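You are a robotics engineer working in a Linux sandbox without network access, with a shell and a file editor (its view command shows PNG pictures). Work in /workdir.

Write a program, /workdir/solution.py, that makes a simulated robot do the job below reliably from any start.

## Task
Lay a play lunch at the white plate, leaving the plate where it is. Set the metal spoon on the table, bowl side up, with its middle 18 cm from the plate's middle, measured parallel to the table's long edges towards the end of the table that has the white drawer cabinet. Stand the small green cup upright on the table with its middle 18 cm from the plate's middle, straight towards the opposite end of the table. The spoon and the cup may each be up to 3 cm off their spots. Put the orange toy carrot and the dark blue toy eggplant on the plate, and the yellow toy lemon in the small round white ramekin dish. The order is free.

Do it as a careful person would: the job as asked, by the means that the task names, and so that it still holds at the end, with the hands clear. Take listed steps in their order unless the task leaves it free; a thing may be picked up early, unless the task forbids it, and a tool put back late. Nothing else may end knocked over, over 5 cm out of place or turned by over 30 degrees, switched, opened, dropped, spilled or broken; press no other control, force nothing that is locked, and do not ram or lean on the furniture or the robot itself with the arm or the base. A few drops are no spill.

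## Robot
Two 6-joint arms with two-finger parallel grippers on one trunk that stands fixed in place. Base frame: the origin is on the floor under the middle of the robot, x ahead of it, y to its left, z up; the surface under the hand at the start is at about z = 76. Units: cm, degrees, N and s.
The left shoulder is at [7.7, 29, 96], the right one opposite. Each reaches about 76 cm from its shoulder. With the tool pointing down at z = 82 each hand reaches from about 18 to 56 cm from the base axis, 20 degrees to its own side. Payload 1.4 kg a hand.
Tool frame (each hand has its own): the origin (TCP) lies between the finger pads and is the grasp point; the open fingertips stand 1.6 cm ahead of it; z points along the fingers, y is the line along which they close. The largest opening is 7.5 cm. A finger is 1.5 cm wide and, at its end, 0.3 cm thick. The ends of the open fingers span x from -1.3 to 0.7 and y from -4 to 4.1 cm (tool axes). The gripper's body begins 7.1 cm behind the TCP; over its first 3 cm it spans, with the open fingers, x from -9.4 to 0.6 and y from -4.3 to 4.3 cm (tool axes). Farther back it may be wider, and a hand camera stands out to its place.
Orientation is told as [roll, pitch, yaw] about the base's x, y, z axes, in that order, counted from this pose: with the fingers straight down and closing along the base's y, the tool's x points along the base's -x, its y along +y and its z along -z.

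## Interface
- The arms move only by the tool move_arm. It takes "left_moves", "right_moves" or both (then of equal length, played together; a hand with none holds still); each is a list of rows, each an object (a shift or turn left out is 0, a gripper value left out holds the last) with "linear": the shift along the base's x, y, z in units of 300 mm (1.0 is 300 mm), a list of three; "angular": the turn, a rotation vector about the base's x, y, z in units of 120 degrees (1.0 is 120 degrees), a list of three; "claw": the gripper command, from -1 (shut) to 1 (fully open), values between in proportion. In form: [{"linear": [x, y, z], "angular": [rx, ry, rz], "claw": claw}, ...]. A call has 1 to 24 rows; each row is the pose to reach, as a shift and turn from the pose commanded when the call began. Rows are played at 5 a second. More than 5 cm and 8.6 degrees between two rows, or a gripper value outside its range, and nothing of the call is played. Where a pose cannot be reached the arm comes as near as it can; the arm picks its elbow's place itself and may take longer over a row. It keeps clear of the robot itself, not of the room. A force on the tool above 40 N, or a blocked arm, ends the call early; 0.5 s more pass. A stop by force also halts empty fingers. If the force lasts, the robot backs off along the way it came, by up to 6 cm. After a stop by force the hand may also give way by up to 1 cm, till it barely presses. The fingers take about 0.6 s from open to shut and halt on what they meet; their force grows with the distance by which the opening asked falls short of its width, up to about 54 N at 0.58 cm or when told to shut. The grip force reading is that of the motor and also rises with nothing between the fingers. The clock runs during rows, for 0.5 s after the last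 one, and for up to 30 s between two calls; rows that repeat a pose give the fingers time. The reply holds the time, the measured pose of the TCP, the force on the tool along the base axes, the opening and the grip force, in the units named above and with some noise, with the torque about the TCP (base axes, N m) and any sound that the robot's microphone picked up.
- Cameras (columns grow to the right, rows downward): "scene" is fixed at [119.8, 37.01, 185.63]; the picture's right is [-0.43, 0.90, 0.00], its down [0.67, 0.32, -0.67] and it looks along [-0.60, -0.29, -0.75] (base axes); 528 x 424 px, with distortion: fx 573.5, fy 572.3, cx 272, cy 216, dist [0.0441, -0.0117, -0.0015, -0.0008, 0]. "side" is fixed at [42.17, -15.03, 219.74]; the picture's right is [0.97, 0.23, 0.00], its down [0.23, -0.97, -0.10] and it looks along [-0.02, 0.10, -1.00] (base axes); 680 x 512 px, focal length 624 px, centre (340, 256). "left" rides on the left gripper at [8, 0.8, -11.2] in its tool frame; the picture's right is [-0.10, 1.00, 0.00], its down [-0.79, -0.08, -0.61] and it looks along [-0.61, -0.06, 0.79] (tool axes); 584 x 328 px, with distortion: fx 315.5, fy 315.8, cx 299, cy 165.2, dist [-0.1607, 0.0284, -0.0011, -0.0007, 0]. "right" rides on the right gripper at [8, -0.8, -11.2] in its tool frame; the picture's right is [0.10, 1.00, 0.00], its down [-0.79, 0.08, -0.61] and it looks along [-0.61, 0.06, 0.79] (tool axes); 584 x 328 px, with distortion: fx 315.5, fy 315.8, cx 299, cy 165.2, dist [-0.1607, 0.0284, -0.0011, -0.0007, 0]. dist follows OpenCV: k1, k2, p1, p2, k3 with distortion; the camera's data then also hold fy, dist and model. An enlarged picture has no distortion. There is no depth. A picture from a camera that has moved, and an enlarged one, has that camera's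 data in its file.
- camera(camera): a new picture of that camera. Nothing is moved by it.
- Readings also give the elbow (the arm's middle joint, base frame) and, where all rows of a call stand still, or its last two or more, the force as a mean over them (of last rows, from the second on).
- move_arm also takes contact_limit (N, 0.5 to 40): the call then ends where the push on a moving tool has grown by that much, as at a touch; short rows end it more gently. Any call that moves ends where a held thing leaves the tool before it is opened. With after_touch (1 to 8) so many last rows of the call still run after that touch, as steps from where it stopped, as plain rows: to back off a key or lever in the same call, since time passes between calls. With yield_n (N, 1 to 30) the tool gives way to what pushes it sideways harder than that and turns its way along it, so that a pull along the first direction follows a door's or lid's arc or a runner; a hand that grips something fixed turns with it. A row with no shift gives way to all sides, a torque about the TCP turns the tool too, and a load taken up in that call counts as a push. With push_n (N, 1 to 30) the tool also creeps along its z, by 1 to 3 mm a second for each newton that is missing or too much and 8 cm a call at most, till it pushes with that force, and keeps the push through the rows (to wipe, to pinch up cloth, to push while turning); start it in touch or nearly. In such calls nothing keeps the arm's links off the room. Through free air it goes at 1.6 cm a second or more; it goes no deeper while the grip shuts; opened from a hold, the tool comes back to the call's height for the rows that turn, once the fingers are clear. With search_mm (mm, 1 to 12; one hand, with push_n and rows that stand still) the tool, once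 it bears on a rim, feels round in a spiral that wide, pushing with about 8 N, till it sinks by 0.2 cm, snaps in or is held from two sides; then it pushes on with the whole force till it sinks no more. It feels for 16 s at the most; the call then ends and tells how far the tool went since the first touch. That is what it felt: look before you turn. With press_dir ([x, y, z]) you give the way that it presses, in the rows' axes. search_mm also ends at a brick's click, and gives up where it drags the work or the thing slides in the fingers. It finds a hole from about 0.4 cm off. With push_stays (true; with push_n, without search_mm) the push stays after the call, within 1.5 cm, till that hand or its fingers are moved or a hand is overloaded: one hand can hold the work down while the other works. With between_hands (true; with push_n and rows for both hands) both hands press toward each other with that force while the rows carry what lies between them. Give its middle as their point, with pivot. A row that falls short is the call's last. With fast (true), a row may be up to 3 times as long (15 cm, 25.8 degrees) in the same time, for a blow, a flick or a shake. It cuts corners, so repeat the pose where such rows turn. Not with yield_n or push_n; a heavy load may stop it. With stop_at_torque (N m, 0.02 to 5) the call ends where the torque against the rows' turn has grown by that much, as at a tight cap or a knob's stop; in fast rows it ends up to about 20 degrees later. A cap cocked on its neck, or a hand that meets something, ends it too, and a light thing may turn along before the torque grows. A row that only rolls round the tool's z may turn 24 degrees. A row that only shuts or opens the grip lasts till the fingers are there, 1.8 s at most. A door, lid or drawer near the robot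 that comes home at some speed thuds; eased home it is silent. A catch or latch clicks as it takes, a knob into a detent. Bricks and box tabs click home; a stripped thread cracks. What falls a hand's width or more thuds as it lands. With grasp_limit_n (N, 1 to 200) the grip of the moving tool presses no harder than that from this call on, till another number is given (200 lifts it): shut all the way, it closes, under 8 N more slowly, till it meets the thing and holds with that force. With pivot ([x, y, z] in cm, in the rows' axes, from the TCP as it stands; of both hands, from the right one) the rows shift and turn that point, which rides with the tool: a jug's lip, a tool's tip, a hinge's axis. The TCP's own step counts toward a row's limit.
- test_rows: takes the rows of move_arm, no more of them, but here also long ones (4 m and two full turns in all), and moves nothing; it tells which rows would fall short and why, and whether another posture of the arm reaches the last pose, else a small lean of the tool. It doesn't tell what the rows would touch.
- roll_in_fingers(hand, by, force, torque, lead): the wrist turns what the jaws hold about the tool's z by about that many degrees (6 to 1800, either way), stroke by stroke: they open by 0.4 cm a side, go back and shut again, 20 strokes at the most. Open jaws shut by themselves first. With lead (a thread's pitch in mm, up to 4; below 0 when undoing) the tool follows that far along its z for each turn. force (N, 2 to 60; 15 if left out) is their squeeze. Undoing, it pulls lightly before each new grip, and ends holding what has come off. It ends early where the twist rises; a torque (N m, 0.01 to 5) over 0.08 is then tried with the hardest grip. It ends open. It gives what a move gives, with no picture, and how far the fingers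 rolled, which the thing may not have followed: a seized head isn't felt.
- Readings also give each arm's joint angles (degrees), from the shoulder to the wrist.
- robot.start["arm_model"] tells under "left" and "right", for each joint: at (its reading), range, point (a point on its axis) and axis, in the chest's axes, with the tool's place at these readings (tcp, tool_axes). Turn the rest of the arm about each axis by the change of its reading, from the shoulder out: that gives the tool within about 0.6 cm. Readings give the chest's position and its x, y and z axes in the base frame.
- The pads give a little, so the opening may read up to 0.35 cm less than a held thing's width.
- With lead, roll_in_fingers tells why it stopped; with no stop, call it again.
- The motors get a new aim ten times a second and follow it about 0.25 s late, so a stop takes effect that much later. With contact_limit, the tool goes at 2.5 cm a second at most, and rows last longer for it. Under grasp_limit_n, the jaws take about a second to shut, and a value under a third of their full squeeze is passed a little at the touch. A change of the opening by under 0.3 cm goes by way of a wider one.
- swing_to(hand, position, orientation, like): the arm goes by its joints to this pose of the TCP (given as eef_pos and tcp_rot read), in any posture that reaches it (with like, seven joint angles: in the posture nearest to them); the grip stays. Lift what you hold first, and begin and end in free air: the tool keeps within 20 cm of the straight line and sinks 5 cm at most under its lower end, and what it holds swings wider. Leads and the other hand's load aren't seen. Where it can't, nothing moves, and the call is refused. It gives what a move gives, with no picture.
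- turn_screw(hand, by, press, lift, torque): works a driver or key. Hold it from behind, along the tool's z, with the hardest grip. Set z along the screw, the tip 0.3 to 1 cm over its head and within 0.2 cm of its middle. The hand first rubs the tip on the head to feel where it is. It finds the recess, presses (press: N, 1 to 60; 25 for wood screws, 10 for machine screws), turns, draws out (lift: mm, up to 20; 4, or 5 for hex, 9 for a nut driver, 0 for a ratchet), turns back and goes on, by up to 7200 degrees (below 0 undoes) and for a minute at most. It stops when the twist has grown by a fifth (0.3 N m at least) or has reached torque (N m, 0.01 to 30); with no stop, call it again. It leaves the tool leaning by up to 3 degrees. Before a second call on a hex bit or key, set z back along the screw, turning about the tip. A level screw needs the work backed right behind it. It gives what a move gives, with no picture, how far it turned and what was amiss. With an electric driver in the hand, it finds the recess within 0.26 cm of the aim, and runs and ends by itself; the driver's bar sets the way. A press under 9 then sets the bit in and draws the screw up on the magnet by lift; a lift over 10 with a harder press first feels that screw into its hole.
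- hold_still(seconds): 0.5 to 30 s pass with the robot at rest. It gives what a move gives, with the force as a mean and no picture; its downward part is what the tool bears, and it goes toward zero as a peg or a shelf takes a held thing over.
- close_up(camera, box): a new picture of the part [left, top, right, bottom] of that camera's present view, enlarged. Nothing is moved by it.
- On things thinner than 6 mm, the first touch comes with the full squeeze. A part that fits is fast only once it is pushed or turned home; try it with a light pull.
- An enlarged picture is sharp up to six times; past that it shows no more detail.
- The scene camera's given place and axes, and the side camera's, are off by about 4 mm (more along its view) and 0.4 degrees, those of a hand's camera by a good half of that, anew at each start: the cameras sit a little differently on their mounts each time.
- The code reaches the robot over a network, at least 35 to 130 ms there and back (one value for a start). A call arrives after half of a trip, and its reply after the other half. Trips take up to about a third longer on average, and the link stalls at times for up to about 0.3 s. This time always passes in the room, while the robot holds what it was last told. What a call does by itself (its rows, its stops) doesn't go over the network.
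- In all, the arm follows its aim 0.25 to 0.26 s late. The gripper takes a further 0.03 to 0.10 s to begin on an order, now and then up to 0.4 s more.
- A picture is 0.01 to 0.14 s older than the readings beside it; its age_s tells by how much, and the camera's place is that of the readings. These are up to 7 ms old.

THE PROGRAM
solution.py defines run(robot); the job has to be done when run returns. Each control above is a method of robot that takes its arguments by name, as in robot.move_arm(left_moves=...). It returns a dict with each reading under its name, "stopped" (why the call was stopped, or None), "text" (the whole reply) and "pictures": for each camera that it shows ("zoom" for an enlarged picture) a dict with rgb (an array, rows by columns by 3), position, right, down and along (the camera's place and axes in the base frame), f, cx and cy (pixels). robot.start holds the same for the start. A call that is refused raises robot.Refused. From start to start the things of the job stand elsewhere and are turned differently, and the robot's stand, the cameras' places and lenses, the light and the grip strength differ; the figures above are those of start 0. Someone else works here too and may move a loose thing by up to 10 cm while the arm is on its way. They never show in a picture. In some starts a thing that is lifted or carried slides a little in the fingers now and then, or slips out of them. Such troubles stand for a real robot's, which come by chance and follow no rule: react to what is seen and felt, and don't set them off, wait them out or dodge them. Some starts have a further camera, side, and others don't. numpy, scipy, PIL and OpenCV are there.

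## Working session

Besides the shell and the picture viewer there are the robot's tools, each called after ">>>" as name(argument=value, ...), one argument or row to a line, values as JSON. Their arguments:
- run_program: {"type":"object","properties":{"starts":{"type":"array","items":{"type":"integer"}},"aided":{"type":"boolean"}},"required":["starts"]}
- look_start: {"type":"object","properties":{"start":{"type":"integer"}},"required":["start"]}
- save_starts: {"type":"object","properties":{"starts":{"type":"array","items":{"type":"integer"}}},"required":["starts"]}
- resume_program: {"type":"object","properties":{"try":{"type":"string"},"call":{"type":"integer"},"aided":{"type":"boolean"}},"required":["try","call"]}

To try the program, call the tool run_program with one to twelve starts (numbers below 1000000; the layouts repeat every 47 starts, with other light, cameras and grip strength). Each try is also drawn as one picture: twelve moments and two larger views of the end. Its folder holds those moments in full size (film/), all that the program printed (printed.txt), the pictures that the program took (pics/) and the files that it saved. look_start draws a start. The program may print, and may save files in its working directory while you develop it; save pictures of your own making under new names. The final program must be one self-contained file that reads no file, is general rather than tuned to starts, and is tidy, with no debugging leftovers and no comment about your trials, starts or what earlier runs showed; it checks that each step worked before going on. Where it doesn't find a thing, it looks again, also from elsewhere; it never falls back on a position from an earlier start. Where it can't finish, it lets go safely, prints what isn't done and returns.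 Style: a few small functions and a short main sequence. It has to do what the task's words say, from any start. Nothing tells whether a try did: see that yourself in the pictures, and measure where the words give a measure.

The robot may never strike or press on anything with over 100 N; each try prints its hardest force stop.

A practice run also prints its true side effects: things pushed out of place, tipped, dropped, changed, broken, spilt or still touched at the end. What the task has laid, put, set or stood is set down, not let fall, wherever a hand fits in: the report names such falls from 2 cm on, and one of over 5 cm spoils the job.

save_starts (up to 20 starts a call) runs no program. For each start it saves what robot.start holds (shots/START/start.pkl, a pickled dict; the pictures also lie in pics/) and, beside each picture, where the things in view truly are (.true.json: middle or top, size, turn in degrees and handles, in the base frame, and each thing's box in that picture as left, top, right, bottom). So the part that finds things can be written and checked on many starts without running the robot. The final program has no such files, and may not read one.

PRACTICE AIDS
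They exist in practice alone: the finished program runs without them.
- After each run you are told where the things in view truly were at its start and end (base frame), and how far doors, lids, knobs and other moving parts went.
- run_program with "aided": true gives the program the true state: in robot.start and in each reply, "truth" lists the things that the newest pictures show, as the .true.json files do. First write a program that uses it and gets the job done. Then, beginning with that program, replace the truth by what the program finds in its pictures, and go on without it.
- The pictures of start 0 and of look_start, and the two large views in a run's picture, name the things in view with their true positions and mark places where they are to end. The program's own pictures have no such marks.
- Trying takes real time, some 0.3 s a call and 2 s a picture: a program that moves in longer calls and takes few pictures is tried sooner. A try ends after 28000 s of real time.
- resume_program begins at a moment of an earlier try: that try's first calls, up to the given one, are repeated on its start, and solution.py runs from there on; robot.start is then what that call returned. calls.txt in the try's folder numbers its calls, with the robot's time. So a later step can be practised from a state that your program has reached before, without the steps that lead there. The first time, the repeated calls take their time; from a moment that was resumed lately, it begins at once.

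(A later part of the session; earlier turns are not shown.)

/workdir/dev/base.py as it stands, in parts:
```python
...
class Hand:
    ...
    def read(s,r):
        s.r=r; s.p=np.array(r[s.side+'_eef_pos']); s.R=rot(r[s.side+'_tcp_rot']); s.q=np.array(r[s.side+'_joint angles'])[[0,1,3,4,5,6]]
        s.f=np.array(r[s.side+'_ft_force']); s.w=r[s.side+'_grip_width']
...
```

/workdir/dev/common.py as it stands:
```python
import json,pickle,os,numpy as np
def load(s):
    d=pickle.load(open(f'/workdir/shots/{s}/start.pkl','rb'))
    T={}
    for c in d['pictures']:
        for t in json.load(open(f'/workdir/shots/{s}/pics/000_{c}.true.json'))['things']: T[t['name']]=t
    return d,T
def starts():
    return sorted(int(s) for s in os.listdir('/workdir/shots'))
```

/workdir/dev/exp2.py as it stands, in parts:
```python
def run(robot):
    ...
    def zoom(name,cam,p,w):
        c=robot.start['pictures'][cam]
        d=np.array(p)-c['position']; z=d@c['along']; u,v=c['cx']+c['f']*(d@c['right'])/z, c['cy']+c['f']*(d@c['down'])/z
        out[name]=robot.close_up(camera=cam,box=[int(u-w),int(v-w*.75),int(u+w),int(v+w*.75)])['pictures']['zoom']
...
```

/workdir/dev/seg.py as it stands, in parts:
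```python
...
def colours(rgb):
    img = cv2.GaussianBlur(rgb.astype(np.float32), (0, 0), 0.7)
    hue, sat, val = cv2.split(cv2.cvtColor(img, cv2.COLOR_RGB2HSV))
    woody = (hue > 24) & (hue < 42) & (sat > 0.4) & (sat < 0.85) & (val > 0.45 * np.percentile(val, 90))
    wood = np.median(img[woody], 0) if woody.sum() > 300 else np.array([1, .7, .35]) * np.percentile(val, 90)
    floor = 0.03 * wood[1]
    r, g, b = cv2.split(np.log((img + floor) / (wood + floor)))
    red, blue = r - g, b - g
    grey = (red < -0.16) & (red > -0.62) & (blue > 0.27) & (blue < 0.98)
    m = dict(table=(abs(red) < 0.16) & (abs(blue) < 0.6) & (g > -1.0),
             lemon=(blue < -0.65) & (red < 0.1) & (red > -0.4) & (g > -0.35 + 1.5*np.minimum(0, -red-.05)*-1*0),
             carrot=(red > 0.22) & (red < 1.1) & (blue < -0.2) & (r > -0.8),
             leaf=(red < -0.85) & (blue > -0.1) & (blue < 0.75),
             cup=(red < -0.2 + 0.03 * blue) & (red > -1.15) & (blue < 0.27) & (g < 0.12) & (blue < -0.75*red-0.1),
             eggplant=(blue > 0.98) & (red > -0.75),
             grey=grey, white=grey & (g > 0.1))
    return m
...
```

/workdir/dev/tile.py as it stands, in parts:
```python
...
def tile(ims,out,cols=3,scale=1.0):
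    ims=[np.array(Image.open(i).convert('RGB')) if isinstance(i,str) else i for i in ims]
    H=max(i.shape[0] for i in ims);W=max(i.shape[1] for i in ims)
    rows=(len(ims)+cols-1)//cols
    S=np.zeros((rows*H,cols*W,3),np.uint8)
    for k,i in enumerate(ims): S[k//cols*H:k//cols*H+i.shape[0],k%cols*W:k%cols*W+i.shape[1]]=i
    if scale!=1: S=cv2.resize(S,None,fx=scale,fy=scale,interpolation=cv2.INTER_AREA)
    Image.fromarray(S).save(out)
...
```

```bash
mkdir -p /workdir/dev/src; cd /workdir/dev/src; cat > a_geom.py <<'E'
"""Lay a play lunch: spoon and cup beside the plate, carrot and eggplant on it, lemon in the ramekin.

Things are found by fitting their outlines in the pictures. The same sightings calibrate the
cameras and the arms' joint readings against each other. Each thing is then picked and set
down along a planned path, and the table is looked over again until nothing is left to do.
Units are cm and degrees. A pose is a 4 x 4 matrix in the base frame.
"""
from collections import namedtuple

import cv2
import numpy as np
from scipy.ndimage import maximum_filter1d
from scipy.optimize import least_squares
from scipy.spatial.transform import Rotation

TABLE_Z = 76.0
SETTING_GAP = 18.0
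HANDS = ("left", "right")
LOOSE = ("carrot", "eggplant", "lemon", "cup", "spoon")


class Setback(Exception):
    """A step did not work out; the table has to be looked over again."""


# ---------------------------------------------------------------- geometry

def shift(x=0.0, y=0.0, z=0.0):
    offset = np.stack(np.broadcast_arrays(x, y, z), -1)
    pose = np.tile(np.eye(4), offset.shape[:-1] + (1, 1))
    pose[..., :3, 3] = offset
    return pose


def turn(axis, degrees):
    i, j = {"x": (1, 2), "y": (2, 0), "z": (0, 1)}[axis]
    angle = np.radians(degrees)
    pose = np.tile(np.eye(4), np.shape(angle) + (1, 1))
    pose[..., i, i] = pose[..., j, j] = np.cos(angle)
    pose[..., j, i], pose[..., i, j] = np.sin(angle), -np.sin(angle)
    return pose


def nudge(step):
    """The pose for a shift (step[:3]) and a rotation vector (step[3:])."""
    pose = np.eye(4)
    pose[:3, :3] = cv2.Rodrigues(np.radians(step[3:]))[0]
    pose[:3, 3] = step[:3]
    return pose


def placed(pose, points):
    return points @ np.swapaxes(pose[..., :3, :3], -1, -2) + pose[..., None, :3, 3]


def apart(a, b):
    """Distance between two poses, measured along the table."""
    return np.linalg.norm(a[..., :2, 3] - b[..., :2, 3], axis=-1)


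def rings(axis, *rows):
    """Points on circles (x, z, radius) round the given axis; their hull is one convex part."""
    angle = np.linspace(0, 2 * np.pi, 36, endpoint=False)
    circle = np.stack([np.cos(angle), np.sin(angle), 0 * angle], 1)
    circle = circle[:, ::-1] if axis == "x" else circle
    return np.vstack([circle * radius + (x, 0, z) for x, z, radius in rows])


def mirrored(*rows):
    return np.array([(x, side * y, z) for x, y, z in rows for side in (-1, 1)])


# A thing's frame has its origin on the surface under its middle, x along it and z up.
# parts: convex parts of its outline; core: (x, z, radius) where it looks thickest.
Shape = namedtuple("Shape", "parts core round")
SHAPES = {
    "plate": Shape([rings("z", (0, 1.9, 9.9))], (0, 1.9, 8.5), True),
    "ramekin": Shape([rings("z", (0, 4.45, 4.45))], (0, 4.45, 3.9), True),
    "cup": Shape([rings("z", (0, 0, 2.15), (0, 5.5, 3.05), (0, 6, 3.05))], (0, 4, 2.8), True),
    "lemon": Shape([rings("x", *[(side * x, 2.55, radius) for side in (-1, 1) for x, radius in
                                 ((0.4, 2.53), (1.2, 2.33), (2, 1.9), (2.6, 1.35), (3.5, 0.3))])],
                   (0, 2.55, 2.5), False),
    "carrot": Shape([rings("x", (-5.6, 0.4, 0.3), (0, 1.72, 1.72), (1.6, 1.98, 1.98),
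                           (2.6, 2.15, 1.8), (5.3, 2.7, 0.9))], (1.3, 1.95, 1.95), False),
    "eggplant": Shape([rings("x", (-4.55, 1.1, 0.45), (-2.5, 1.25, 1.2), (2.6, 1.57, 1.57),
                             (3.7, 1.62, 1.42), (4.3, 1.65, 0.95), (4.55, 1.65, 0.4))],
                      (2.3, 1.55, 1.55), False),
    "spoon": Shape([rings("z", (4.6, 1.45, 1.3), (5.3, 1.4, 1.72), (6.1, 1.3, 1.95),
                          (6.9, 1.2, 1.82), (7.6, 1.15, 1.55), (8.3, 1.1, 1.1)),
                    mirrored((3.4, 0.3, 1.6), (2.2, 0.28, 1.8), (1, 0.28, 1.5), (-2.6, 0.42, 0.9)),
                    mirrored((-2.6, 0.42, 0.95), (-2.6, 0.42, 0.7), (-6, 0.53, 0.15), (-6, 0.53, 0.35)),
                    mirrored((-6, 0.53, 0.35), (-7.2, 0.55, 0.05), (-9, 0.55, 0.3), (-9.45, 0.2, 0.45))],
                   (6.1, 1.3, 1.6), False),
}
FINGER = np.array([(0.6, 1.6), (-0.9, 1.6), (0.6, 0), (-2.4, 0), (0.6, -1.7), (-1.7, -1.7), (-4, -1.7),
                   (0.6, -3.4), (-2.5, -3.4), (-5.7, -3.4), (0.6, -5), (-3, -5), (-6, -5), (-9.4, -5)])


def gripper_parts(opening):
    """Both fingers and the gripper's body, as convex parts in the tool frame."""
    x, z = FINGER.T
    thickness = np.interp(z, (-5, -1.7, 1.6), (2.7, 1.2, 0.3))
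    finger = np.vstack([np.c_[x, opening / 2 + out, z] for out in (0 * x, thickness)])
    body = mirrored(*[(x, y, z) for x in (0.6, -4.4, -9.4) for z in (-5, -8)
                      for y in (1.5, max(4.3, opening / 2 + 2.7))])
    return [finger, finger * (1, -1, 1), body]

E
cat > b_arm.py <<'E'

# ---------------------------------------------------------------- arms

UPPER_ARM, FOREARM, FOREARM_BEND, WRIST, SHOULDER_OUT = 26.4, 25.22, 13.76, 7.4, 2.0
TOOL = np.array([4.39, 0.0, 16.63])
JOINTS = [0, 1, 3, 4, 5, 6]
FRICTION_LAG = np.array([0.2, 0.55, 0.45, 0.3, 0.25, 0.25])


class Arm:
    """One arm. Joint angles are true ones, that is readings plus the calibrated offsets."""

    def __init__(self, robot, name):
        model = robot.start["arm_model"][name]
        self.robot, self.name, self.sign = robot, name, 1 if name == "left" else -1
        self.base = np.array(robot.start["chest position"]) + np.array(model["point"][0]) * (1, 1, 0)
        self.low, self.high = np.array(model["range"])[JOINTS].T
        self.low[2] = FOREARM_BEND + 6
        self.offset = np.zeros(6)
        self.opening = 7.5
        self.take(robot.start)
        self.aim = self.reading.copy()

    def take(self, reply):
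        self.reading = np.array(reply[self.name + "_joint angles"])[JOINTS]
        self.width = reply[self.name + "_grip_width"]

    @property
    def joints(self):
        return self.reading + self.offset

    @property
    def pose(self):
        return self.forward(self.joints)

    def forward(self, joints):
        swing, shoulder, elbow, wrist, tip, roll = np.moveaxis(joints, -1, 0)
        return (shift(*self.base) @ turn("z", -self.sign * swing) @ shift(x=SHOULDER_OUT)
                @ turn("y", shoulder) @ shift(z=UPPER_ARM)
                @ turn("y", elbow - FOREARM_BEND) @ shift(z=FOREARM)
                @ turn("y", wrist + FOREARM_BEND) @ shift(z=WRIST)
                @ turn("x", self.sign * (90 - tip)) @ turn("z", -self.sign * roll) @ shift(*TOOL))

    def inverse(self, pose):
        """Joint angles for a tool pose; beyond reach the elbow comes out straight."""
        x, y, height = np.moveaxis(pose[..., :3, 3] - pose[..., :3, :3] @ TOOL - self.base, -1, 0)
        swing = np.degrees(np.arctan2(y, x))
        local = turn("z", -swing) @ pose
        pitch = np.arctan2(local[..., 0, 2], local[..., 2, 2]) % (2 * np.pi)
        tip = np.arcsin(np.clip(local[..., 1, 2], -1, 1))
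        roll = np.arctan2(local[..., 1, 0], local[..., 1, 1])
        out, up = np.hypot(x, y) - SHOULDER_OUT - WRIST * np.sin(pitch), height - WRIST * np.cos(pitch)
        cosine = (out ** 2 + up ** 2 - UPPER_ARM ** 2 - FOREARM ** 2) / (2 * UPPER_ARM * FOREARM)
        bend = np.arccos(np.clip(cosine, -1, 1))
        shoulder = np.arctan2(out, up) - np.arctan2(FOREARM * np.sin(bend), UPPER_ARM + FOREARM * np.cos(bend))
        shoulder, elbow = np.degrees(shoulder), np.degrees(bend) + FOREARM_BEND
        return np.stack([-self.sign * swing, shoulder, elbow, np.degrees(pitch) - shoulder - elbow,
                         90 + self.sign * np.degrees(tip), -self.sign * np.degrees(roll)], -1)

E
cat > c_vision.py <<'E'

# ---------------------------------------------------------------- pictures

def colour_masks(rgb):
    """Which pixels may belong to what. Colours are taken relative to the table's own."""
    image = cv2.GaussianBlur(rgb.astype(np.float32), (0, 0), 0.7)
    hue, saturation, value = cv2.split(cv2.cvtColor(image, cv2.COLOR_RGB2HSV))
    woody = ((abs(hue - 33) < 9) & (abs(saturation - 0.6) < 0.22) & (value > 0.45 * np.percentile(value, 90)))
    wood = np.median(image[woody], 0) if woody.sum() > 300 else np.percentile(value, 90) * np.array([1, 0.7, 0.35])
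    r, light, b = cv2.split(np.log((image + 0.03 * wood[1]) / (wood + 0.03 * wood[1])))
    red, blue = r - light, b - light
    grey = (abs(red + 0.42) < 0.18) & (abs(blue - 0.62) < 0.33)
    leaf = (red < -0.8) & (blue < 0.8)
    masks = {
        "table": (abs(red) < 0.14) & (abs(blue) < 0.45) & (light > -0.55),
        "plate": grey & (light > -0.15),
        "ramekin": grey & (light > -0.1),
        "cabinet": grey & (light > -0.3),
        "cup": (red < -0.2) & (red > -1.15) & (blue < np.minimum(0.33, -0.85 * red - 0.12)) & (light < 0.4),
        "lemon": (blue < -0.7) & (red > -0.45) & (red < 0.12 - 0.35 * np.minimum(light, 0)),
        "carrot": (red > 0.22) & (blue < 0.5 * red - 0.35) & (r > -1.2) | leaf,
        "eggplant": (blue > 1.05) & (red > -0.8) & (b > -1.0),
        "spoon": (red < -0.11) & (red > -0.7) & (blue > 0.05) & (blue < 1.2) | (light < -1.3) & (red < 0.1),
    }
    return {name: mask.astype(np.uint8) for name, mask in masks.items()}


def grown(mask, pixels):
    return (cv2.distanceTransform(1 - mask, cv2.DIST_L2, 3) <= pixels).astype(np.uint8)


def contours(mask):
    return [c[:, 0] for c in cv2.findContours(mask, cv2.RETR_EXTERNAL, cv2.CHAIN_APPROX_NONE)[0]]


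def outside_by(points, polygon):
    """Signed distance of points from a convex polygon."""
    side = np.roll(polygon, -1, 0) - polygon
    normal = side[:, ::-1] * (1, -1) / (np.linalg.norm(side, axis=1, keepdims=True) + 1e-9)
    return (points @ normal.T - (polygon * normal).sum(1)).max(1)


class View:
    """A picture, freed of distortion, with the pose of its camera."""

    def __init__(self, camera, picture, arm=None):
        self.camera, self.arm = camera, arm
        self.lens = np.array([[picture["f"], 0, picture["cx"] - 0.5],
                              [0, picture.get("fy", picture["f"]), picture["cy"] - 0.5], [0, 0, 1]])
        distortion = np.array(picture.get("dist", np.zeros(5)), float)
        self.masks = colour_masks(cv2.undistort(picture["rgb"], self.lens, distortion))
        filled = cv2.undistort(np.full(picture["rgb"].shape[:2], 255, np.uint8), self.lens, distortion)
        self.hidden = np.pad(filled[1:-1, 1:-1] < 255, 1, constant_values=True).astype(np.uint8)
        self.told = np.eye(4)
        self.told[:3] = np.column_stack([picture[key] for key in ("right", "down", "along", "position")])
        self.pose = self.told
        if arm:
            self.reading = arm.reading
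            self.hidden |= grown(self.cover(gripper_parts(arm.width), arm.forward(arm.reading)), 7)
            self.told = np.linalg.inv(arm.forward(arm.reading)) @ self.told

    def corrected_pose(self, correction):
        """correction: the camera's error on its mount (6), then the arm's joint offsets (6)."""
        pose = self.told @ nudge(correction[:6])
        return self.arm.forward(self.reading + correction[6:]) @ pose if self.arm else pose

    def project(self, points):
        local = (points - self.pose[:3, 3]) @ self.pose[:3, :3]
        return (local[:, :2] / np.maximum(local[:, 2:], 0.5)) * self.lens.diagonal()[:2] + self.lens[:2, 2]

    def on_level(self, pixels, z):
        """Where the rays of these pixels meet a height; rays near the horizon end far away."""
        rays = np.c_[pixels, np.ones(len(pixels))] @ np.linalg.inv(self.lens).T @ self.pose[:3, :3].T
        return self.pose[:3, 3] + rays * (z - self.pose[2, 3]) / np.minimum(rays[:, 2:], -0.01)

    def scale(self, pose):
        """Pixels per cm at a pose."""
        return self.lens[0, 0] / max((pose[:3, 3] - self.pose[:3, 3]) @ self.pose[:3, 2], 5.0)

    def outlines(self, parts, pose):
        pixels = [self.project(placed(pose, part)) for part in parts]
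        return [p[cv2.convexHull(p.astype(np.float32), returnPoints=False)[:, 0]] for p in pixels]

    def cover(self, parts, pose):
        mask = np.zeros_like(self.hidden)
        for outline in self.outlines(parts, pose):
            cv2.fillConvexPoly(mask, np.round(np.clip(outline, -2e4, 2e4) * 8).astype(np.int32), 1, shift=3)
        return mask


# A sighting's support is the share of the thing's visible outline that the picture bears out.
Sighting = namedtuple("Sighting", "pose support visible")
ON_TABLE = np.array([3, 3, 0.02, 0.1, 0.1, 60])
ROUGHLY_ON_TABLE = np.array([4, 4, 2, 0.1, 0.1, 60])


def edge_points(mask, kind, blocked):
    """Points on the outer edge of a thing's mask, without those where something hides it."""
    pieces = contours(mask)
    largest = max(map(len, pieces), default=0)
    pieces = [piece for piece in pieces if len(piece) > max(8, 0.12 * largest)]
    if not pieces:
        return np.zeros((0, 2), int)
    points = np.vstack(pieces)
    if kind != "spoon":
        points = points[outside_by(points, cv2.convexHull(points)[:, 0]) > -2]
    return points[blocked[points[:, 1], points[:, 0]] == 0]


def fit(view, kind, pose, freedom, hidden=0, bands=(2.5, 1.2, 0.7)):
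    """Move a thing's outline onto the picture's edges. freedom: how far each of its six ways may give."""
    parts, hidden = SHAPES[kind].parts, view.hidden | hidden
    blocked, step = grown(hidden, 2), np.zeros(7)
    for band in bands:
        scale = view.scale(pose @ nudge(step[:6]))
        zone = grown(view.cover(parts, pose @ nudge(step[:6])), band * scale + 1)
        mask = view.masks[kind] & zone & (1 - hidden)
        edge = edge_points(mask, kind, blocked | grown(1 - zone, 1.5))
        if len(edge) < 12:
            return Sighting(pose, 0.0, 0.0)
        edge, noise = edge[::len(edge) // 120 + 1], 0.6 + 0.1 * band * scale

        def misfit(step):
            outlines = view.outlines(parts, pose @ nudge(step[:6]))
            gap = (np.min([outside_by(edge, outline) for outline in outlines], 0) + 0.5 - step[6]) / noise
            robust = np.sign(gap) * np.sqrt(np.log1p(gap ** 2))
            return np.r_[robust * np.sqrt(60 / len(edge)), step[:6] / freedom, step[6] / 0.3]

        step = least_squares(misfit, step, x_scale=np.r_[np.minimum(freedom, (1, 1, 1, 10, 10, 10)), 0.3],
                             method="lm", ftol=1e-4, max_nfev=250).x
    pose = pose @ nudge(step[:6])
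    cover = view.cover(parts, pose)
    if not cover.any():
        return Sighting(pose, 0.0, 0.0)
    x, y = np.vstack(contours(cover)).T
    rim = np.zeros_like(mask)
    cv2.drawContours(rim, [piece[:, None] for piece in contours(mask)], -1, 1)
    free = blocked[y, x] == 0
    near = grown(rim, 1.2 + 0.2 * scale)[y, x]
    return Sighting(pose, float(near[free].sum() / max(free.sum(), 15)), float(free.mean()))


def candidates(view, kind, plausible, hidden=0):
    """Sightings, best first, at all blobs of a thing's colour and size that lie at a plausible place."""
    shape, mask = SHAPES[kind], view.masks[kind] & (1 - (view.hidden | hidden))
    core_x, core_z, radius = shape.core
    found = []
    for piece in contours(mask):
        if len(piece) < 16:
            continue
        blob = cv2.drawContours(np.zeros_like(mask), [piece[:, None]], -1, 1, -1)
        _, depth, _, pixel = cv2.minMaxLoc(cv2.distanceTransform(blob, cv2.DIST_L2, 3))
        x, y, _ = view.on_level([pixel], TABLE_Z + core_z)[0]
        core = shift(x, y, TABLE_Z)
        if not (plausible(core) and 0.4 < depth / view.scale(core) / radius < 1.5):
            continue
        guesses = core @ turn("z", np.arange(0, 1 if shape.round else 360, 10)) @ shift(x=-core_x)
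        covers = [view.cover(shape.parts, guess) for guess in guesses]
        best = np.argmax([(cover & mask).sum() - 0.4 * cover.sum() for cover in covers])
        found.append(fit(view, kind, guesses[best], ROUGHLY_ON_TABLE if view.arm else ON_TABLE, hidden))
    return sorted(found, key=lambda sighting: -sighting.support)

E
cd ..; cat > tv.py <<'E'
import sys,time
from common import *
exec(''.join(open(f'src/{f}.py').read() for f in('a_geom','b_arm','c_vision')))
NAMES={'spoon':'spoon','cup':'small play cup','carrot':'toy carrot','plate':'side plate','eggplant':'toy eggplant','lemon':'toy lemon','ramekin':'ramekin'}
class R: pass
def yaw(p): return np.degrees(np.arctan2(p[1,0],p[0,0]))
if __name__=='__main__':
  t0=time.time()
  for s in starts():
    d,T=load(s);r=R();r.start=d
    a=Arm(r,'left');assert np.abs(a.inverse(a.pose)-a.joints).max()<1e-6 and np.abs(a.pose[:3,3]-d['left_eef_pos']).max()<.2
    v=View(sys.argv[1],d['pictures'][sys.argv[1]]);o=[]
    for k,n in NAMES.items():
        c=candidates(v,k,lambda p:np.hypot(*p[:2,3])<95)
        if not c: o.append(f'{k[:3]} NONE');continue
        e=c[0].pose[:2,3]-T[n]['centre'][:2];dy=(yaw(c[0].pose)-T[n]['yaw']+90)%180-90
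        o.append(f"{k[:3]} {c[0].support:.2f}/{c[1].support if len(c)>1 else 0:.1f} "+(f"{e[0]:.1f},{e[1]:.1f}" if np.hypot(*e)<3 else 'WRONG')+(f' Y{dy:.0f}' if abs(dy)>8 and not SHAPES[k].round else ''))
    print(s,' | '.join(o))
  print(time.time()-t0)
E
python3 tv.py scene
```

```text
0 spo 0.72/0.7 WRONG Y26 | cup 0.81/0.0 0.4,-0.8 | car 0.99/0.0 0.5,-0.6 | pla 1.00/0.4 0.6,-0.8 | egg 0.78/0.0 0.7,-0.8 | lem 1.00/0.3 0.5,-0.7 Y-25 | ram 1.00/0.0 0.2,-1.2
1 spo 1.00/0.7 0.8,0.3 | cup 0.78/0.0 0.5,0.1 | car 0.98/0.3 1.0,-0.1 | pla 1.00/0.7 0.5,0.2 | egg 0.82/0.0 0.7,0.1 | lem 1.00/0.0 0.8,0.7 | ram 1.00/0.6 0.6,0.4
2 spo 0.90/0.0 -1.4,0.5 | cup 0.81/0.0 -1.4,1.2 | car 0.96/0.0 -1.6,0.8 | pla 1.00/0.5 -0.9,0.5 | egg 0.64/0.0 -1.5,0.9 | lem 1.00/0.0 -0.5,0.1 Y8 | ram 1.00/0.8 -1.2,0.3
3 spo 0.65/0.0 2.0,-0.8 | cup 0.62/0.0 2.3,-0.9 | car 0.85/0.0 2.4,-1.0 | pla 1.00/0.4 1.5,-0.4 | egg 0.71/0.7 WRONG Y49 | lem 0.98/0.0 2.7,-0.3 | ram 1.00/0.7 1.6,-0.2
4 spo 0.87/0.4 -1.4,-1.1 | cup 0.94/0.0 -2.6,-0.8 | car 1.00/0.5 -2.1,-0.9 | pla 1.00/0.1 -1.6,-0.7 | egg 0.88/0.0 WRONG | lem 0.95/0.2 -1.3,-0.7 Y-37 | ram 1.00/0.6 -1.7,-1.4
5 spo 0.82/0.6 WRONG Y30 | cup 0.74/0.0 -0.1,0.1 | car 0.91/0.2 1.1,0.3 | pla 1.00/0.1 0.3,0.3 | egg 0.69/0.0 0.2,0.0 | lem 0.98/0.5 0.8,0.6 Y-16 | ram 1.00/0.0 0.5,0.3
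6 spo 0.96/0.5 0.8,-0.5 | cup 0.73/0.0 0.5,-0.7 | car 0.97/1.0 1.0,-0.4 | pla 1.00/0.3 0.8,-0.6 | egg 0.71/0.0 0.9,-0.7 | lem 1.00/0.4 1.5,-0.1 Y69 | ram 1.00/0.0 0.7,-0.7
7 spo 0.63/0.5 WRONG Y11 | cup 0.61/0.0 0.3,-0.3 | car 0.94/0.0 1.0,-0.2 | pla 1.00/0.0 0.7,-0.3 | egg 0.65/0.0 0.6,-0.3 | lem 1.00/0.6 1.5,0.3 Y-18 | ram 0.88/0.8 0.8,-0.2
8 spo 0.97/0.6 0.4,-1.0 | cup 0.91/0.0 -0.5,-0.9 | car 0.98/0.0 -0.0,-1.1 | pla 1.00/0.1 0.1,-0.8 | egg 0.67/0.0 -0.0,-0.8 | lem 0.98/0.0 0.2,-1.0 | ram 1.00/0.0 0.1,-1.2
9 spo 0.80/0.8 WRONG | cup 0.72/0.0 1.1,-0.3 | car 0.91/0.0 1.1,-0.5 | pla 1.00/0.7 1.0,-0.2 | egg 0.53/0.0 1.3,-0.3 | lem 1.00/0.0 1.5,-0.4 Y22 | ram 1.00/0.8 0.9,0.0
10 spo 0.85/0.7 WRONG Y25 | cup 0.89/0.0 -0.3,0.5 | car 0.94/0.3 0.7,0.5 | pla 1.00/0.4 0.1,0.7 | egg 0.68/0.0 0.1,0.5 | lem 1.00/0.3 1.0,1.3 Y15 | ram 0.79/0.0 WRONG
11 spo 0.38/0.3 WRONG Y-33 | cup 0.90/0.0 0.6,0.9 | car 0.94/0.0 1.1,0.9 | pla 1.00/0.4 0.5,0.6 | egg 0.77/0.0 0.7,0.7 | lem 1.00/0.0 0.6,1.0 Y-20 | ram 1.00/0.7 0.1,1.0
12 spo 0.69/0.7 WRONG Y-30 | cup 0.85/0.0 -1.3,1.5 | car 0.90/0.0 -0.8,1.3 | pla 1.00/0.0 -1.0,0.9 | egg 0.61/0.0 WRONG | lem 0.82/0.0 -0.8,0.6 | ram 1.00/0.4 -1.2,1.0
13 spo 1.00/1.0 WRONG Y74 | cup 0.70/0.0 0.6,0.2 | car 0.93/0.2 0.8,0.9 | pla 1.00/0.5 0.6,0.2 | egg 0.81/0.0 0.8,0.2 | lem 0.96/0.3 0.8,0.7 | ram 1.00/0.8 0.3,0.3
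14 spo 0.72/0.6 0.5,0.0 | cup 0.82/0.0 -0.1,0.7 | car 0.85/0.0 0.6,-0.1 | pla 1.00/0.3 0.4,0.5 | egg 0.46/0.0 -0.1,0.3 | lem 0.98/0.0 0.8,-0.2 | ram 1.00/0.7 0.6,-0.1
15 spo 0.60/0.6 WRONG Y-83 | cup 1.00/0.0 -0.2,0.1 | car 0.85/0.0 0.3,-0.7 | pla 1.00/0.6 0.1,-0.0 | egg 0.63/0.0 0.0,-0.2 | lem 1.00/0.0 0.8,-0.6 | ram 1.00/0.7 0.3,-0.2
16 spo 0.94/0.3 0.7,-0.7 | cup 0.86/0.0 0.6,-1.2 | car 0.97/0.0 1.2,-0.6 | pla 1.00/0.6 0.7,-0.9 | egg 0.68/0.0 0.9,-1.2 | lem 1.00/0.0 1.7,-0.5 | ram 1.00/0.6 0.7,-0.5
17 spo 0.69/0.6 WRONG | cup 0.85/0.0 -1.9,-0.2 | car 0.90/0.0 -1.2,-0.6 | pla 1.00/0.6 -1.3,-0.6 | egg 0.62/0.0 -1.6,-0.5 | lem 0.78/0.0 -0.9,-1.2 Y9 | ram 1.00/0.4 -1.4,-0.8
18 spo 0.98/0.5 0.8,0.9 | cup 0.72/0.0 0.4,0.5 | car 0.89/0.0 1.1,1.3 | pla 1.00/0.2 0.5,0.7 | egg 0.74/0.0 0.7,0.6 | lem 1.00/0.0 0.9,1.4 Y15 | ram 0.98/0.9 0.6,1.2
19 spo 0.96/0.0 0.4,-1.8 | cup 0.91/0.0 0.2,-2.0 | car 0.89/0.0 0.8,-2.2 | pla 1.00/0.5 0.3,-1.9 | egg 0.50/0.0 0.6,-2.3 | lem 0.95/0.0 0.9,-1.8 | ram 1.00/0.8 0.3,-1.5
20 spo 1.00/0.3 -0.9,0.3 | cup 0.79/0.0 -1.5,0.8 | car 0.88/0.0 -0.7,0.3 | pla 1.00/0.0 -0.9,0.6 | egg 0.84/0.8 WRONG Y49 | lem 1.00/0.0 -0.6,-0.1 Y9 | ram 1.00/0.7 -0.9,0.2
21 spo 0.67/0.6 WRONG Y-18 | cup 0.78/0.0 -1.7,-0.4 | car 0.92/0.1 -0.9,-0.6 | pla 1.00/0.3 -1.3,-0.6 | egg 0.76/0.0 -2.2,-0.6 | lem 0.78/0.5 -1.4,-0.9 Y-15 | ram 1.00/0.0 -1.4,-1.1
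22 spo 0.81/0.3 -0.5,1.0 | cup 0.65/0.0 -0.5,1.1 | car 0.88/0.0 0.0,0.9 | pla 1.00/0.5 -0.4,0.8 | egg 0.71/0.5 -2.2,2.0 | lem 1.00/0.0 -0.3,0.9 | ram 1.00/0.7 -0.6,0.8
23 spo 0.81/0.2 -0.2,0.4 | cup 0.86/0.0 -0.7,1.0 | car 0.92/0.0 0.3,0.4 | pla 1.00/0.4 -0.2,0.5 | egg 0.97/0.9 WRONG Y-49 | lem 1.00/0.0 0.5,0.1 Y-13 | ram 1.00/0.3 -0.1,0.4
24 spo 0.87/0.7 0.8,0.0 | cup 0.91/0.0 0.4,0.1 | car 0.97/0.0 0.7,0.2 | pla 1.00/0.4 0.7,-0.1 | egg 0.62/0.0 0.8,-0.2 | lem 1.00/0.0 1.5,-0.1 | ram 1.00/0.6 0.8,-0.0
25 spo 0.81/0.7 0.2,0.3 | cup 0.91/0.0 -0.1,0.7 | car 0.88/0.0 -0.0,0.0 | pla 1.00/0.5 0.2,0.4 | egg 0.64/0.0 -0.0,0.4 | lem 0.85/0.0 0.6,0.3 | ram 1.00/0.5 0.1,0.3
26 spo 1.00/0.9 WRONG Y-66 | cup 0.83/0.0 -0.1,-0.5 | car 0.88/0.0 0.8,-0.3 | pla 1.00/0.7 0.3,-0.5 | egg 0.87/0.0 0.2,-0.6 | lem 1.00/0.3 0.8,-0.4 Y23 | ram 1.00/0.5 0.5,-0.7
27 spo 0.53/0.5 WRONG Y-86 | cup 0.63/0.0 -1.1,-0.4 | car 0.96/0.3 -1.1,-0.2 | pla 1.00/0.4 -0.7,-0.3 | egg 0.65/0.0 -1.1,-0.4 | lem 0.98/0.3 -0.6,-0.3 Y13 | ram 0.71/0.7 WRONG
28 spo 0.88/0.4 -0.6,0.2 | cup 0.89/0.0 -0.7,0.3 | car 0.96/0.0 -0.6,0.8 | pla 1.00/0.4 -0.4,0.2 | egg 0.72/0.0 -0.4,0.3 | lem 0.95/0.0 -0.5,0.2 Y11 | ram 1.00/0.0 -0.9,-0.0
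29 spo 0.97/0.4 -0.0,-0.3 | cup 0.80/0.0 -0.5,-0.1 | car 0.94/0.4 0.3,-0.2 | pla 1.00/0.5 -0.1,-0.1 | egg 0.74/0.0 -0.1,-0.9 | lem 1.00/0.3 0.3,-0.0 Y25 | ram 0.78/0.7 WRONG
30 spo 0.95/0.6 WRONG | cup 0.86/0.0 0.7,0.8 | car 0.81/0.0 1.6,-0.7 | pla 1.00/0.6 0.9,0.5 | egg 0.73/0.7 1.0,0.3 | lem 0.98/0.0 1.5,-0.1 | ram 1.00/0.7 0.8,0.2
31 spo 0.48/0.3 1.6,-0.8 Y9 | cup 0.81/0.0 1.8,-0.4 | car 0.87/0.0 2.5,-0.7 | pla 1.00/0.4 1.9,-0.2 | egg 0.34/0.0 2.4,-0.9 | lem 1.00/0.0 2.9,0.3 | ram 1.00/0.4 1.9,0.3
32 spo 0.67/0.6 -0.1,-0.9 | cup 0.77/0.0 -0.4,-0.7 | car 0.83/0.0 0.1,-1.5 | pla 1.00/0.6 -0.0,-0.9 | egg 0.64/0.0 -0.2,-1.0 | lem 1.00/0.0 0.4,-1.1 Y-10 | ram 1.00/0.6 -0.0,-0.9
33 spo 0.72/0.3 -0.5,0.3 | cup 0.77/0.0 -1.3,0.8 | car 0.87/0.0 -0.5,-0.1 | pla 1.00/0.4 -0.4,0.5 | egg 0.46/0.0 -1.0,0.6 | lem 1.00/0.0 0.0,0.2 Y12 | ram 1.00/0.7 -0.2,0.3
66.48733758926392
```

```bash
cd /workdir; ls; ls dev dev/src runs; cat dev/src/a_geom.py dev/src/b_arm.py
```

```text
dev
pics
runs
shots
solution.py
start0
dev:
base.py
colstat.py
common.py
d1.png
exp1.py
exp2.py
exp3.py
fitm.py
kin.py
o0.txt
o1.txt
reg.py
reg2.py
reg_004_start0.pkl
reg_004_start13.pkl
reg_004_start6.pkl
reg_far_start13.pkl
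s1.png
s2.png
seg.py
sheet.py
src
t.png
t2.png
t3.png
tile.py
tv.py

dev/src:
a_geom.py
b_arm.py
c_vision.py

runs:
003_start0
004_start0
004_start13
004_start6
005_start0
006_start13
far_start13
"""Lay a play lunch: spoon and cup beside the plate, carrot and eggplant on it, lemon in the ramekin.

Things are found by fitting their outlines in the pictures. The same sightings calibrate the
cameras and the arms' joint readings against each other. Each thing is then picked and set
down along a planned path, and the table is looked over again until nothing is left to do.
Units are cm and degrees. A pose is a 4 x 4 matrix in the base frame.
"""
from collections import namedtuple

import cv2
import numpy as np
from scipy.ndimage import maximum_filter1d
from scipy.optimize import least_squares
from scipy.spatial.transform import Rotation

TABLE_Z = 76.0
SETTING_GAP = 18.0
HANDS = ("left", "right")
LOOSE = ("carrot", "eggplant", "lemon", "cup", "spoon")


class Setback(Exception):
    """A step did not work out; the table has to be looked over again."""


# ---------------------------------------------------------------- geometry

def shift(x=0.0, y=0.0, z=0.0):
    offset = np.stack(np.broadcast_arrays(x, y, z), -1)
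    pose = np.tile(np.eye(4), offset.shape[:-1] + (1, 1))
    pose[..., :3, 3] = offset
    return pose


def turn(axis, degrees):
    i, j = {"x": (1, 2), "y": (2, 0), "z": (0, 1)}[axis]
    angle = np.radians(degrees)
    pose = np.tile(np.eye(4), np.shape(angle) + (1, 1))
    pose[..., i, i] = pose[..., j, j] = np.cos(angle)
    pose[..., j, i], pose[..., i, j] = np.sin(angle), -np.sin(angle)
    return pose


def nudge(step):
    """The pose for a shift (step[:3]) and a rotation vector (step[3:])."""
    pose = np.eye(4)
    pose[:3, :3] = cv2.Rodrigues(np.radians(step[3:]))[0]
    pose[:3, 3] = step[:3]
    return pose


def placed(pose, points):
    return points @ np.swapaxes(pose[..., :3, :3], -1, -2) + pose[..., None, :3, 3]


def apart(a, b):
    """Distance between two poses, measured along the table."""
    return np.linalg.norm(a[..., :2, 3] - b[..., :2, 3], axis=-1)


def rings(axis, *rows):
    """Points on circles (x, z, radius) round the given axis; their hull is one convex part."""
    angle = np.linspace(0, 2 * np.pi, 36, endpoint=False)
    circle = np.stack([np.cos(angle), np.sin(angle), 0 * angle], 1)
    circle = circle[:, ::-1] if axis == "x" else circle
    return np.vstack([circle * radius + (x, 0, z) for x, z, radius in rows])


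def mirrored(*rows):
    return np.array([(x, side * y, z) for x, y, z in rows for side in (-1, 1)])


# A thing's frame has its origin on the surface under its middle, x along it and z up.
# parts: convex parts of its outline; core: (x, z, radius) where it looks thickest.
Shape = namedtuple("Shape", "parts core round")
SHAPES = {
    "plate": Shape([rings("z", (0, 1.9, 9.9))], (0, 1.9, 8.5), True),
    "ramekin": Shape([rings("z", (0, 4.45, 4.45))], (0, 4.45, 3.9), True),
    "cup": Shape([rings("z", (0, 0, 2.15), (0, 5.5, 3.05), (0, 6, 3.05))], (0, 4, 2.8), True),
    "lemon": Shape([rings("x", *[(side * x, 2.55, radius) for side in (-1, 1) for x, radius in
                                 ((0.4, 2.53), (1.2, 2.33), (2, 1.9), (2.6, 1.35), (3.5, 0.3))])],
                   (0, 2.55, 2.5), False),
    "carrot": Shape([rings("x", (-5.6, 0.4, 0.3), (0, 1.72, 1.72), (1.6, 1.98, 1.98),
                           (2.6, 2.15, 1.8), (5.3, 2.7, 0.9))], (1.3, 1.95, 1.95), False),
    "eggplant": Shape([rings("x", (-4.55, 1.1, 0.45), (-2.5, 1.25, 1.2), (2.6, 1.57, 1.57),
                             (3.7, 1.62, 1.42), (4.3, 1.65, 0.95), (4.55, 1.65, 0.4))],
                      (2.3, 1.55, 1.55), False),
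    "spoon": Shape([rings("z", (4.6, 1.45, 1.3), (5.3, 1.4, 1.72), (6.1, 1.3, 1.95),
                          (6.9, 1.2, 1.82), (7.6, 1.15, 1.55), (8.3, 1.1, 1.1)),
                    mirrored((3.4, 0.3, 1.6), (2.2, 0.28, 1.8), (1, 0.28, 1.5), (-2.6, 0.42, 0.9)),
                    mirrored((-2.6, 0.42, 0.95), (-2.6, 0.42, 0.7), (-6, 0.53, 0.15), (-6, 0.53, 0.35)),
                    mirrored((-6, 0.53, 0.35), (-7.2, 0.55, 0.05), (-9, 0.55, 0.3), (-9.45, 0.2, 0.45))],
                   (6.1, 1.3, 1.6), False),
}
FINGER = np.array([(0.6, 1.6), (-0.9, 1.6), (0.6, 0), (-2.4, 0), (0.6, -1.7), (-1.7, -1.7), (-4, -1.7),
                   (0.6, -3.4), (-2.5, -3.4), (-5.7, -3.4), (0.6, -5), (-3, -5), (-6, -5), (-9.4, -5)])


def gripper_parts(opening):
    """Both fingers and the gripper's body, as convex parts in the tool frame."""
    x, z = FINGER.T
    thickness = np.interp(z, (-5, -1.7, 1.6), (2.7, 1.2, 0.3))
    finger = np.vstack([np.c_[x, opening / 2 + out, z] for out in (0 * x, thickness)])
    body = mirrored(*[(x, y, z) for x in (0.6, -4.4, -9.4) for z in (-5, -8)
                      for y in (1.5, max(4.3, opening / 2 + 2.7))])
    return [finger, finger * (1, -1, 1), body]


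# ---------------------------------------------------------------- arms

UPPER_ARM, FOREARM, FOREARM_BEND, WRIST, SHOULDER_OUT = 26.4, 25.22, 13.76, 7.4, 2.0
TOOL = np.array([4.39, 0.0, 16.63])
JOINTS = [0, 1, 3, 4, 5, 6]
FRICTION_LAG = np.array([0.2, 0.55, 0.45, 0.3, 0.25, 0.25])


class Arm:
    """One arm. Joint angles are true ones, that is readings plus the calibrated offsets."""

    def __init__(self, robot, name):
        model = robot.start["arm_model"][name]
        self.robot, self.name, self.sign = robot, name, 1 if name == "left" else -1
        self.base = np.array(robot.start["chest position"]) + np.array(model["point"][0]) * (1, 1, 0)
        self.low, self.high = np.array(model["range"])[JOINTS].T
        self.low[2] = FOREARM_BEND + 6
        self.offset = np.zeros(6)
        self.opening = 7.5
        self.take(robot.start)
        self.aim = self.reading.copy()

    def take(self, reply):
        self.reading = np.array(reply[self.name + "_joint angles"])[JOINTS]
        self.width = reply[self.name + "_grip_width"]

    @property
    def joints(self):
        return self.reading + self.offset

    @property
    def pose(self):
        return self.forward(self.joints)

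    def forward(self, joints):
        swing, shoulder, elbow, wrist, tip, roll = np.moveaxis(joints, -1, 0)
        return (shift(*self.base) @ turn("z", -self.sign * swing) @ shift(x=SHOULDER_OUT)
                @ turn("y", shoulder) @ shift(z=UPPER_ARM)
                @ turn("y", elbow - FOREARM_BEND) @ shift(z=FOREARM)
                @ turn("y", wrist + FOREARM_BEND) @ shift(z=WRIST)
                @ turn("x", self.sign * (90 - tip)) @ turn("z", -self.sign * roll) @ shift(*TOOL))

    def inverse(self, pose):
        """Joint angles for a tool pose; beyond reach the elbow comes out straight."""
        x, y, height = np.moveaxis(pose[..., :3, 3] - pose[..., :3, :3] @ TOOL - self.base, -1, 0)
        swing = np.degrees(np.arctan2(y, x))
        local = turn("z", -swing) @ pose
        pitch = np.arctan2(local[..., 0, 2], local[..., 2, 2]) % (2 * np.pi)
        tip = np.arcsin(np.clip(local[..., 1, 2], -1, 1))
        roll = np.arctan2(local[..., 1, 0], local[..., 1, 1])
        out, up = np.hypot(x, y) - SHOULDER_OUT - WRIST * np.sin(pitch), height - WRIST * np.cos(pitch)
        cosine = (out ** 2 + up ** 2 - UPPER_ARM ** 2 - FOREARM ** 2) / (2 * UPPER_ARM * FOREARM)
        bend = np.arccos(np.clip(cosine, -1, 1))
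        shoulder = np.arctan2(out, up) - np.arctan2(FOREARM * np.sin(bend), UPPER_ARM + FOREARM * np.cos(bend))
        shoulder, elbow = np.degrees(shoulder), np.degrees(bend) + FOREARM_BEND
        return np.stack([-self.sign * swing, shoulder, elbow, np.degrees(pitch) - shoulder - elbow,
                         90 + self.sign * np.degrees(tip), -self.sign * np.degrees(roll)], -1)
```

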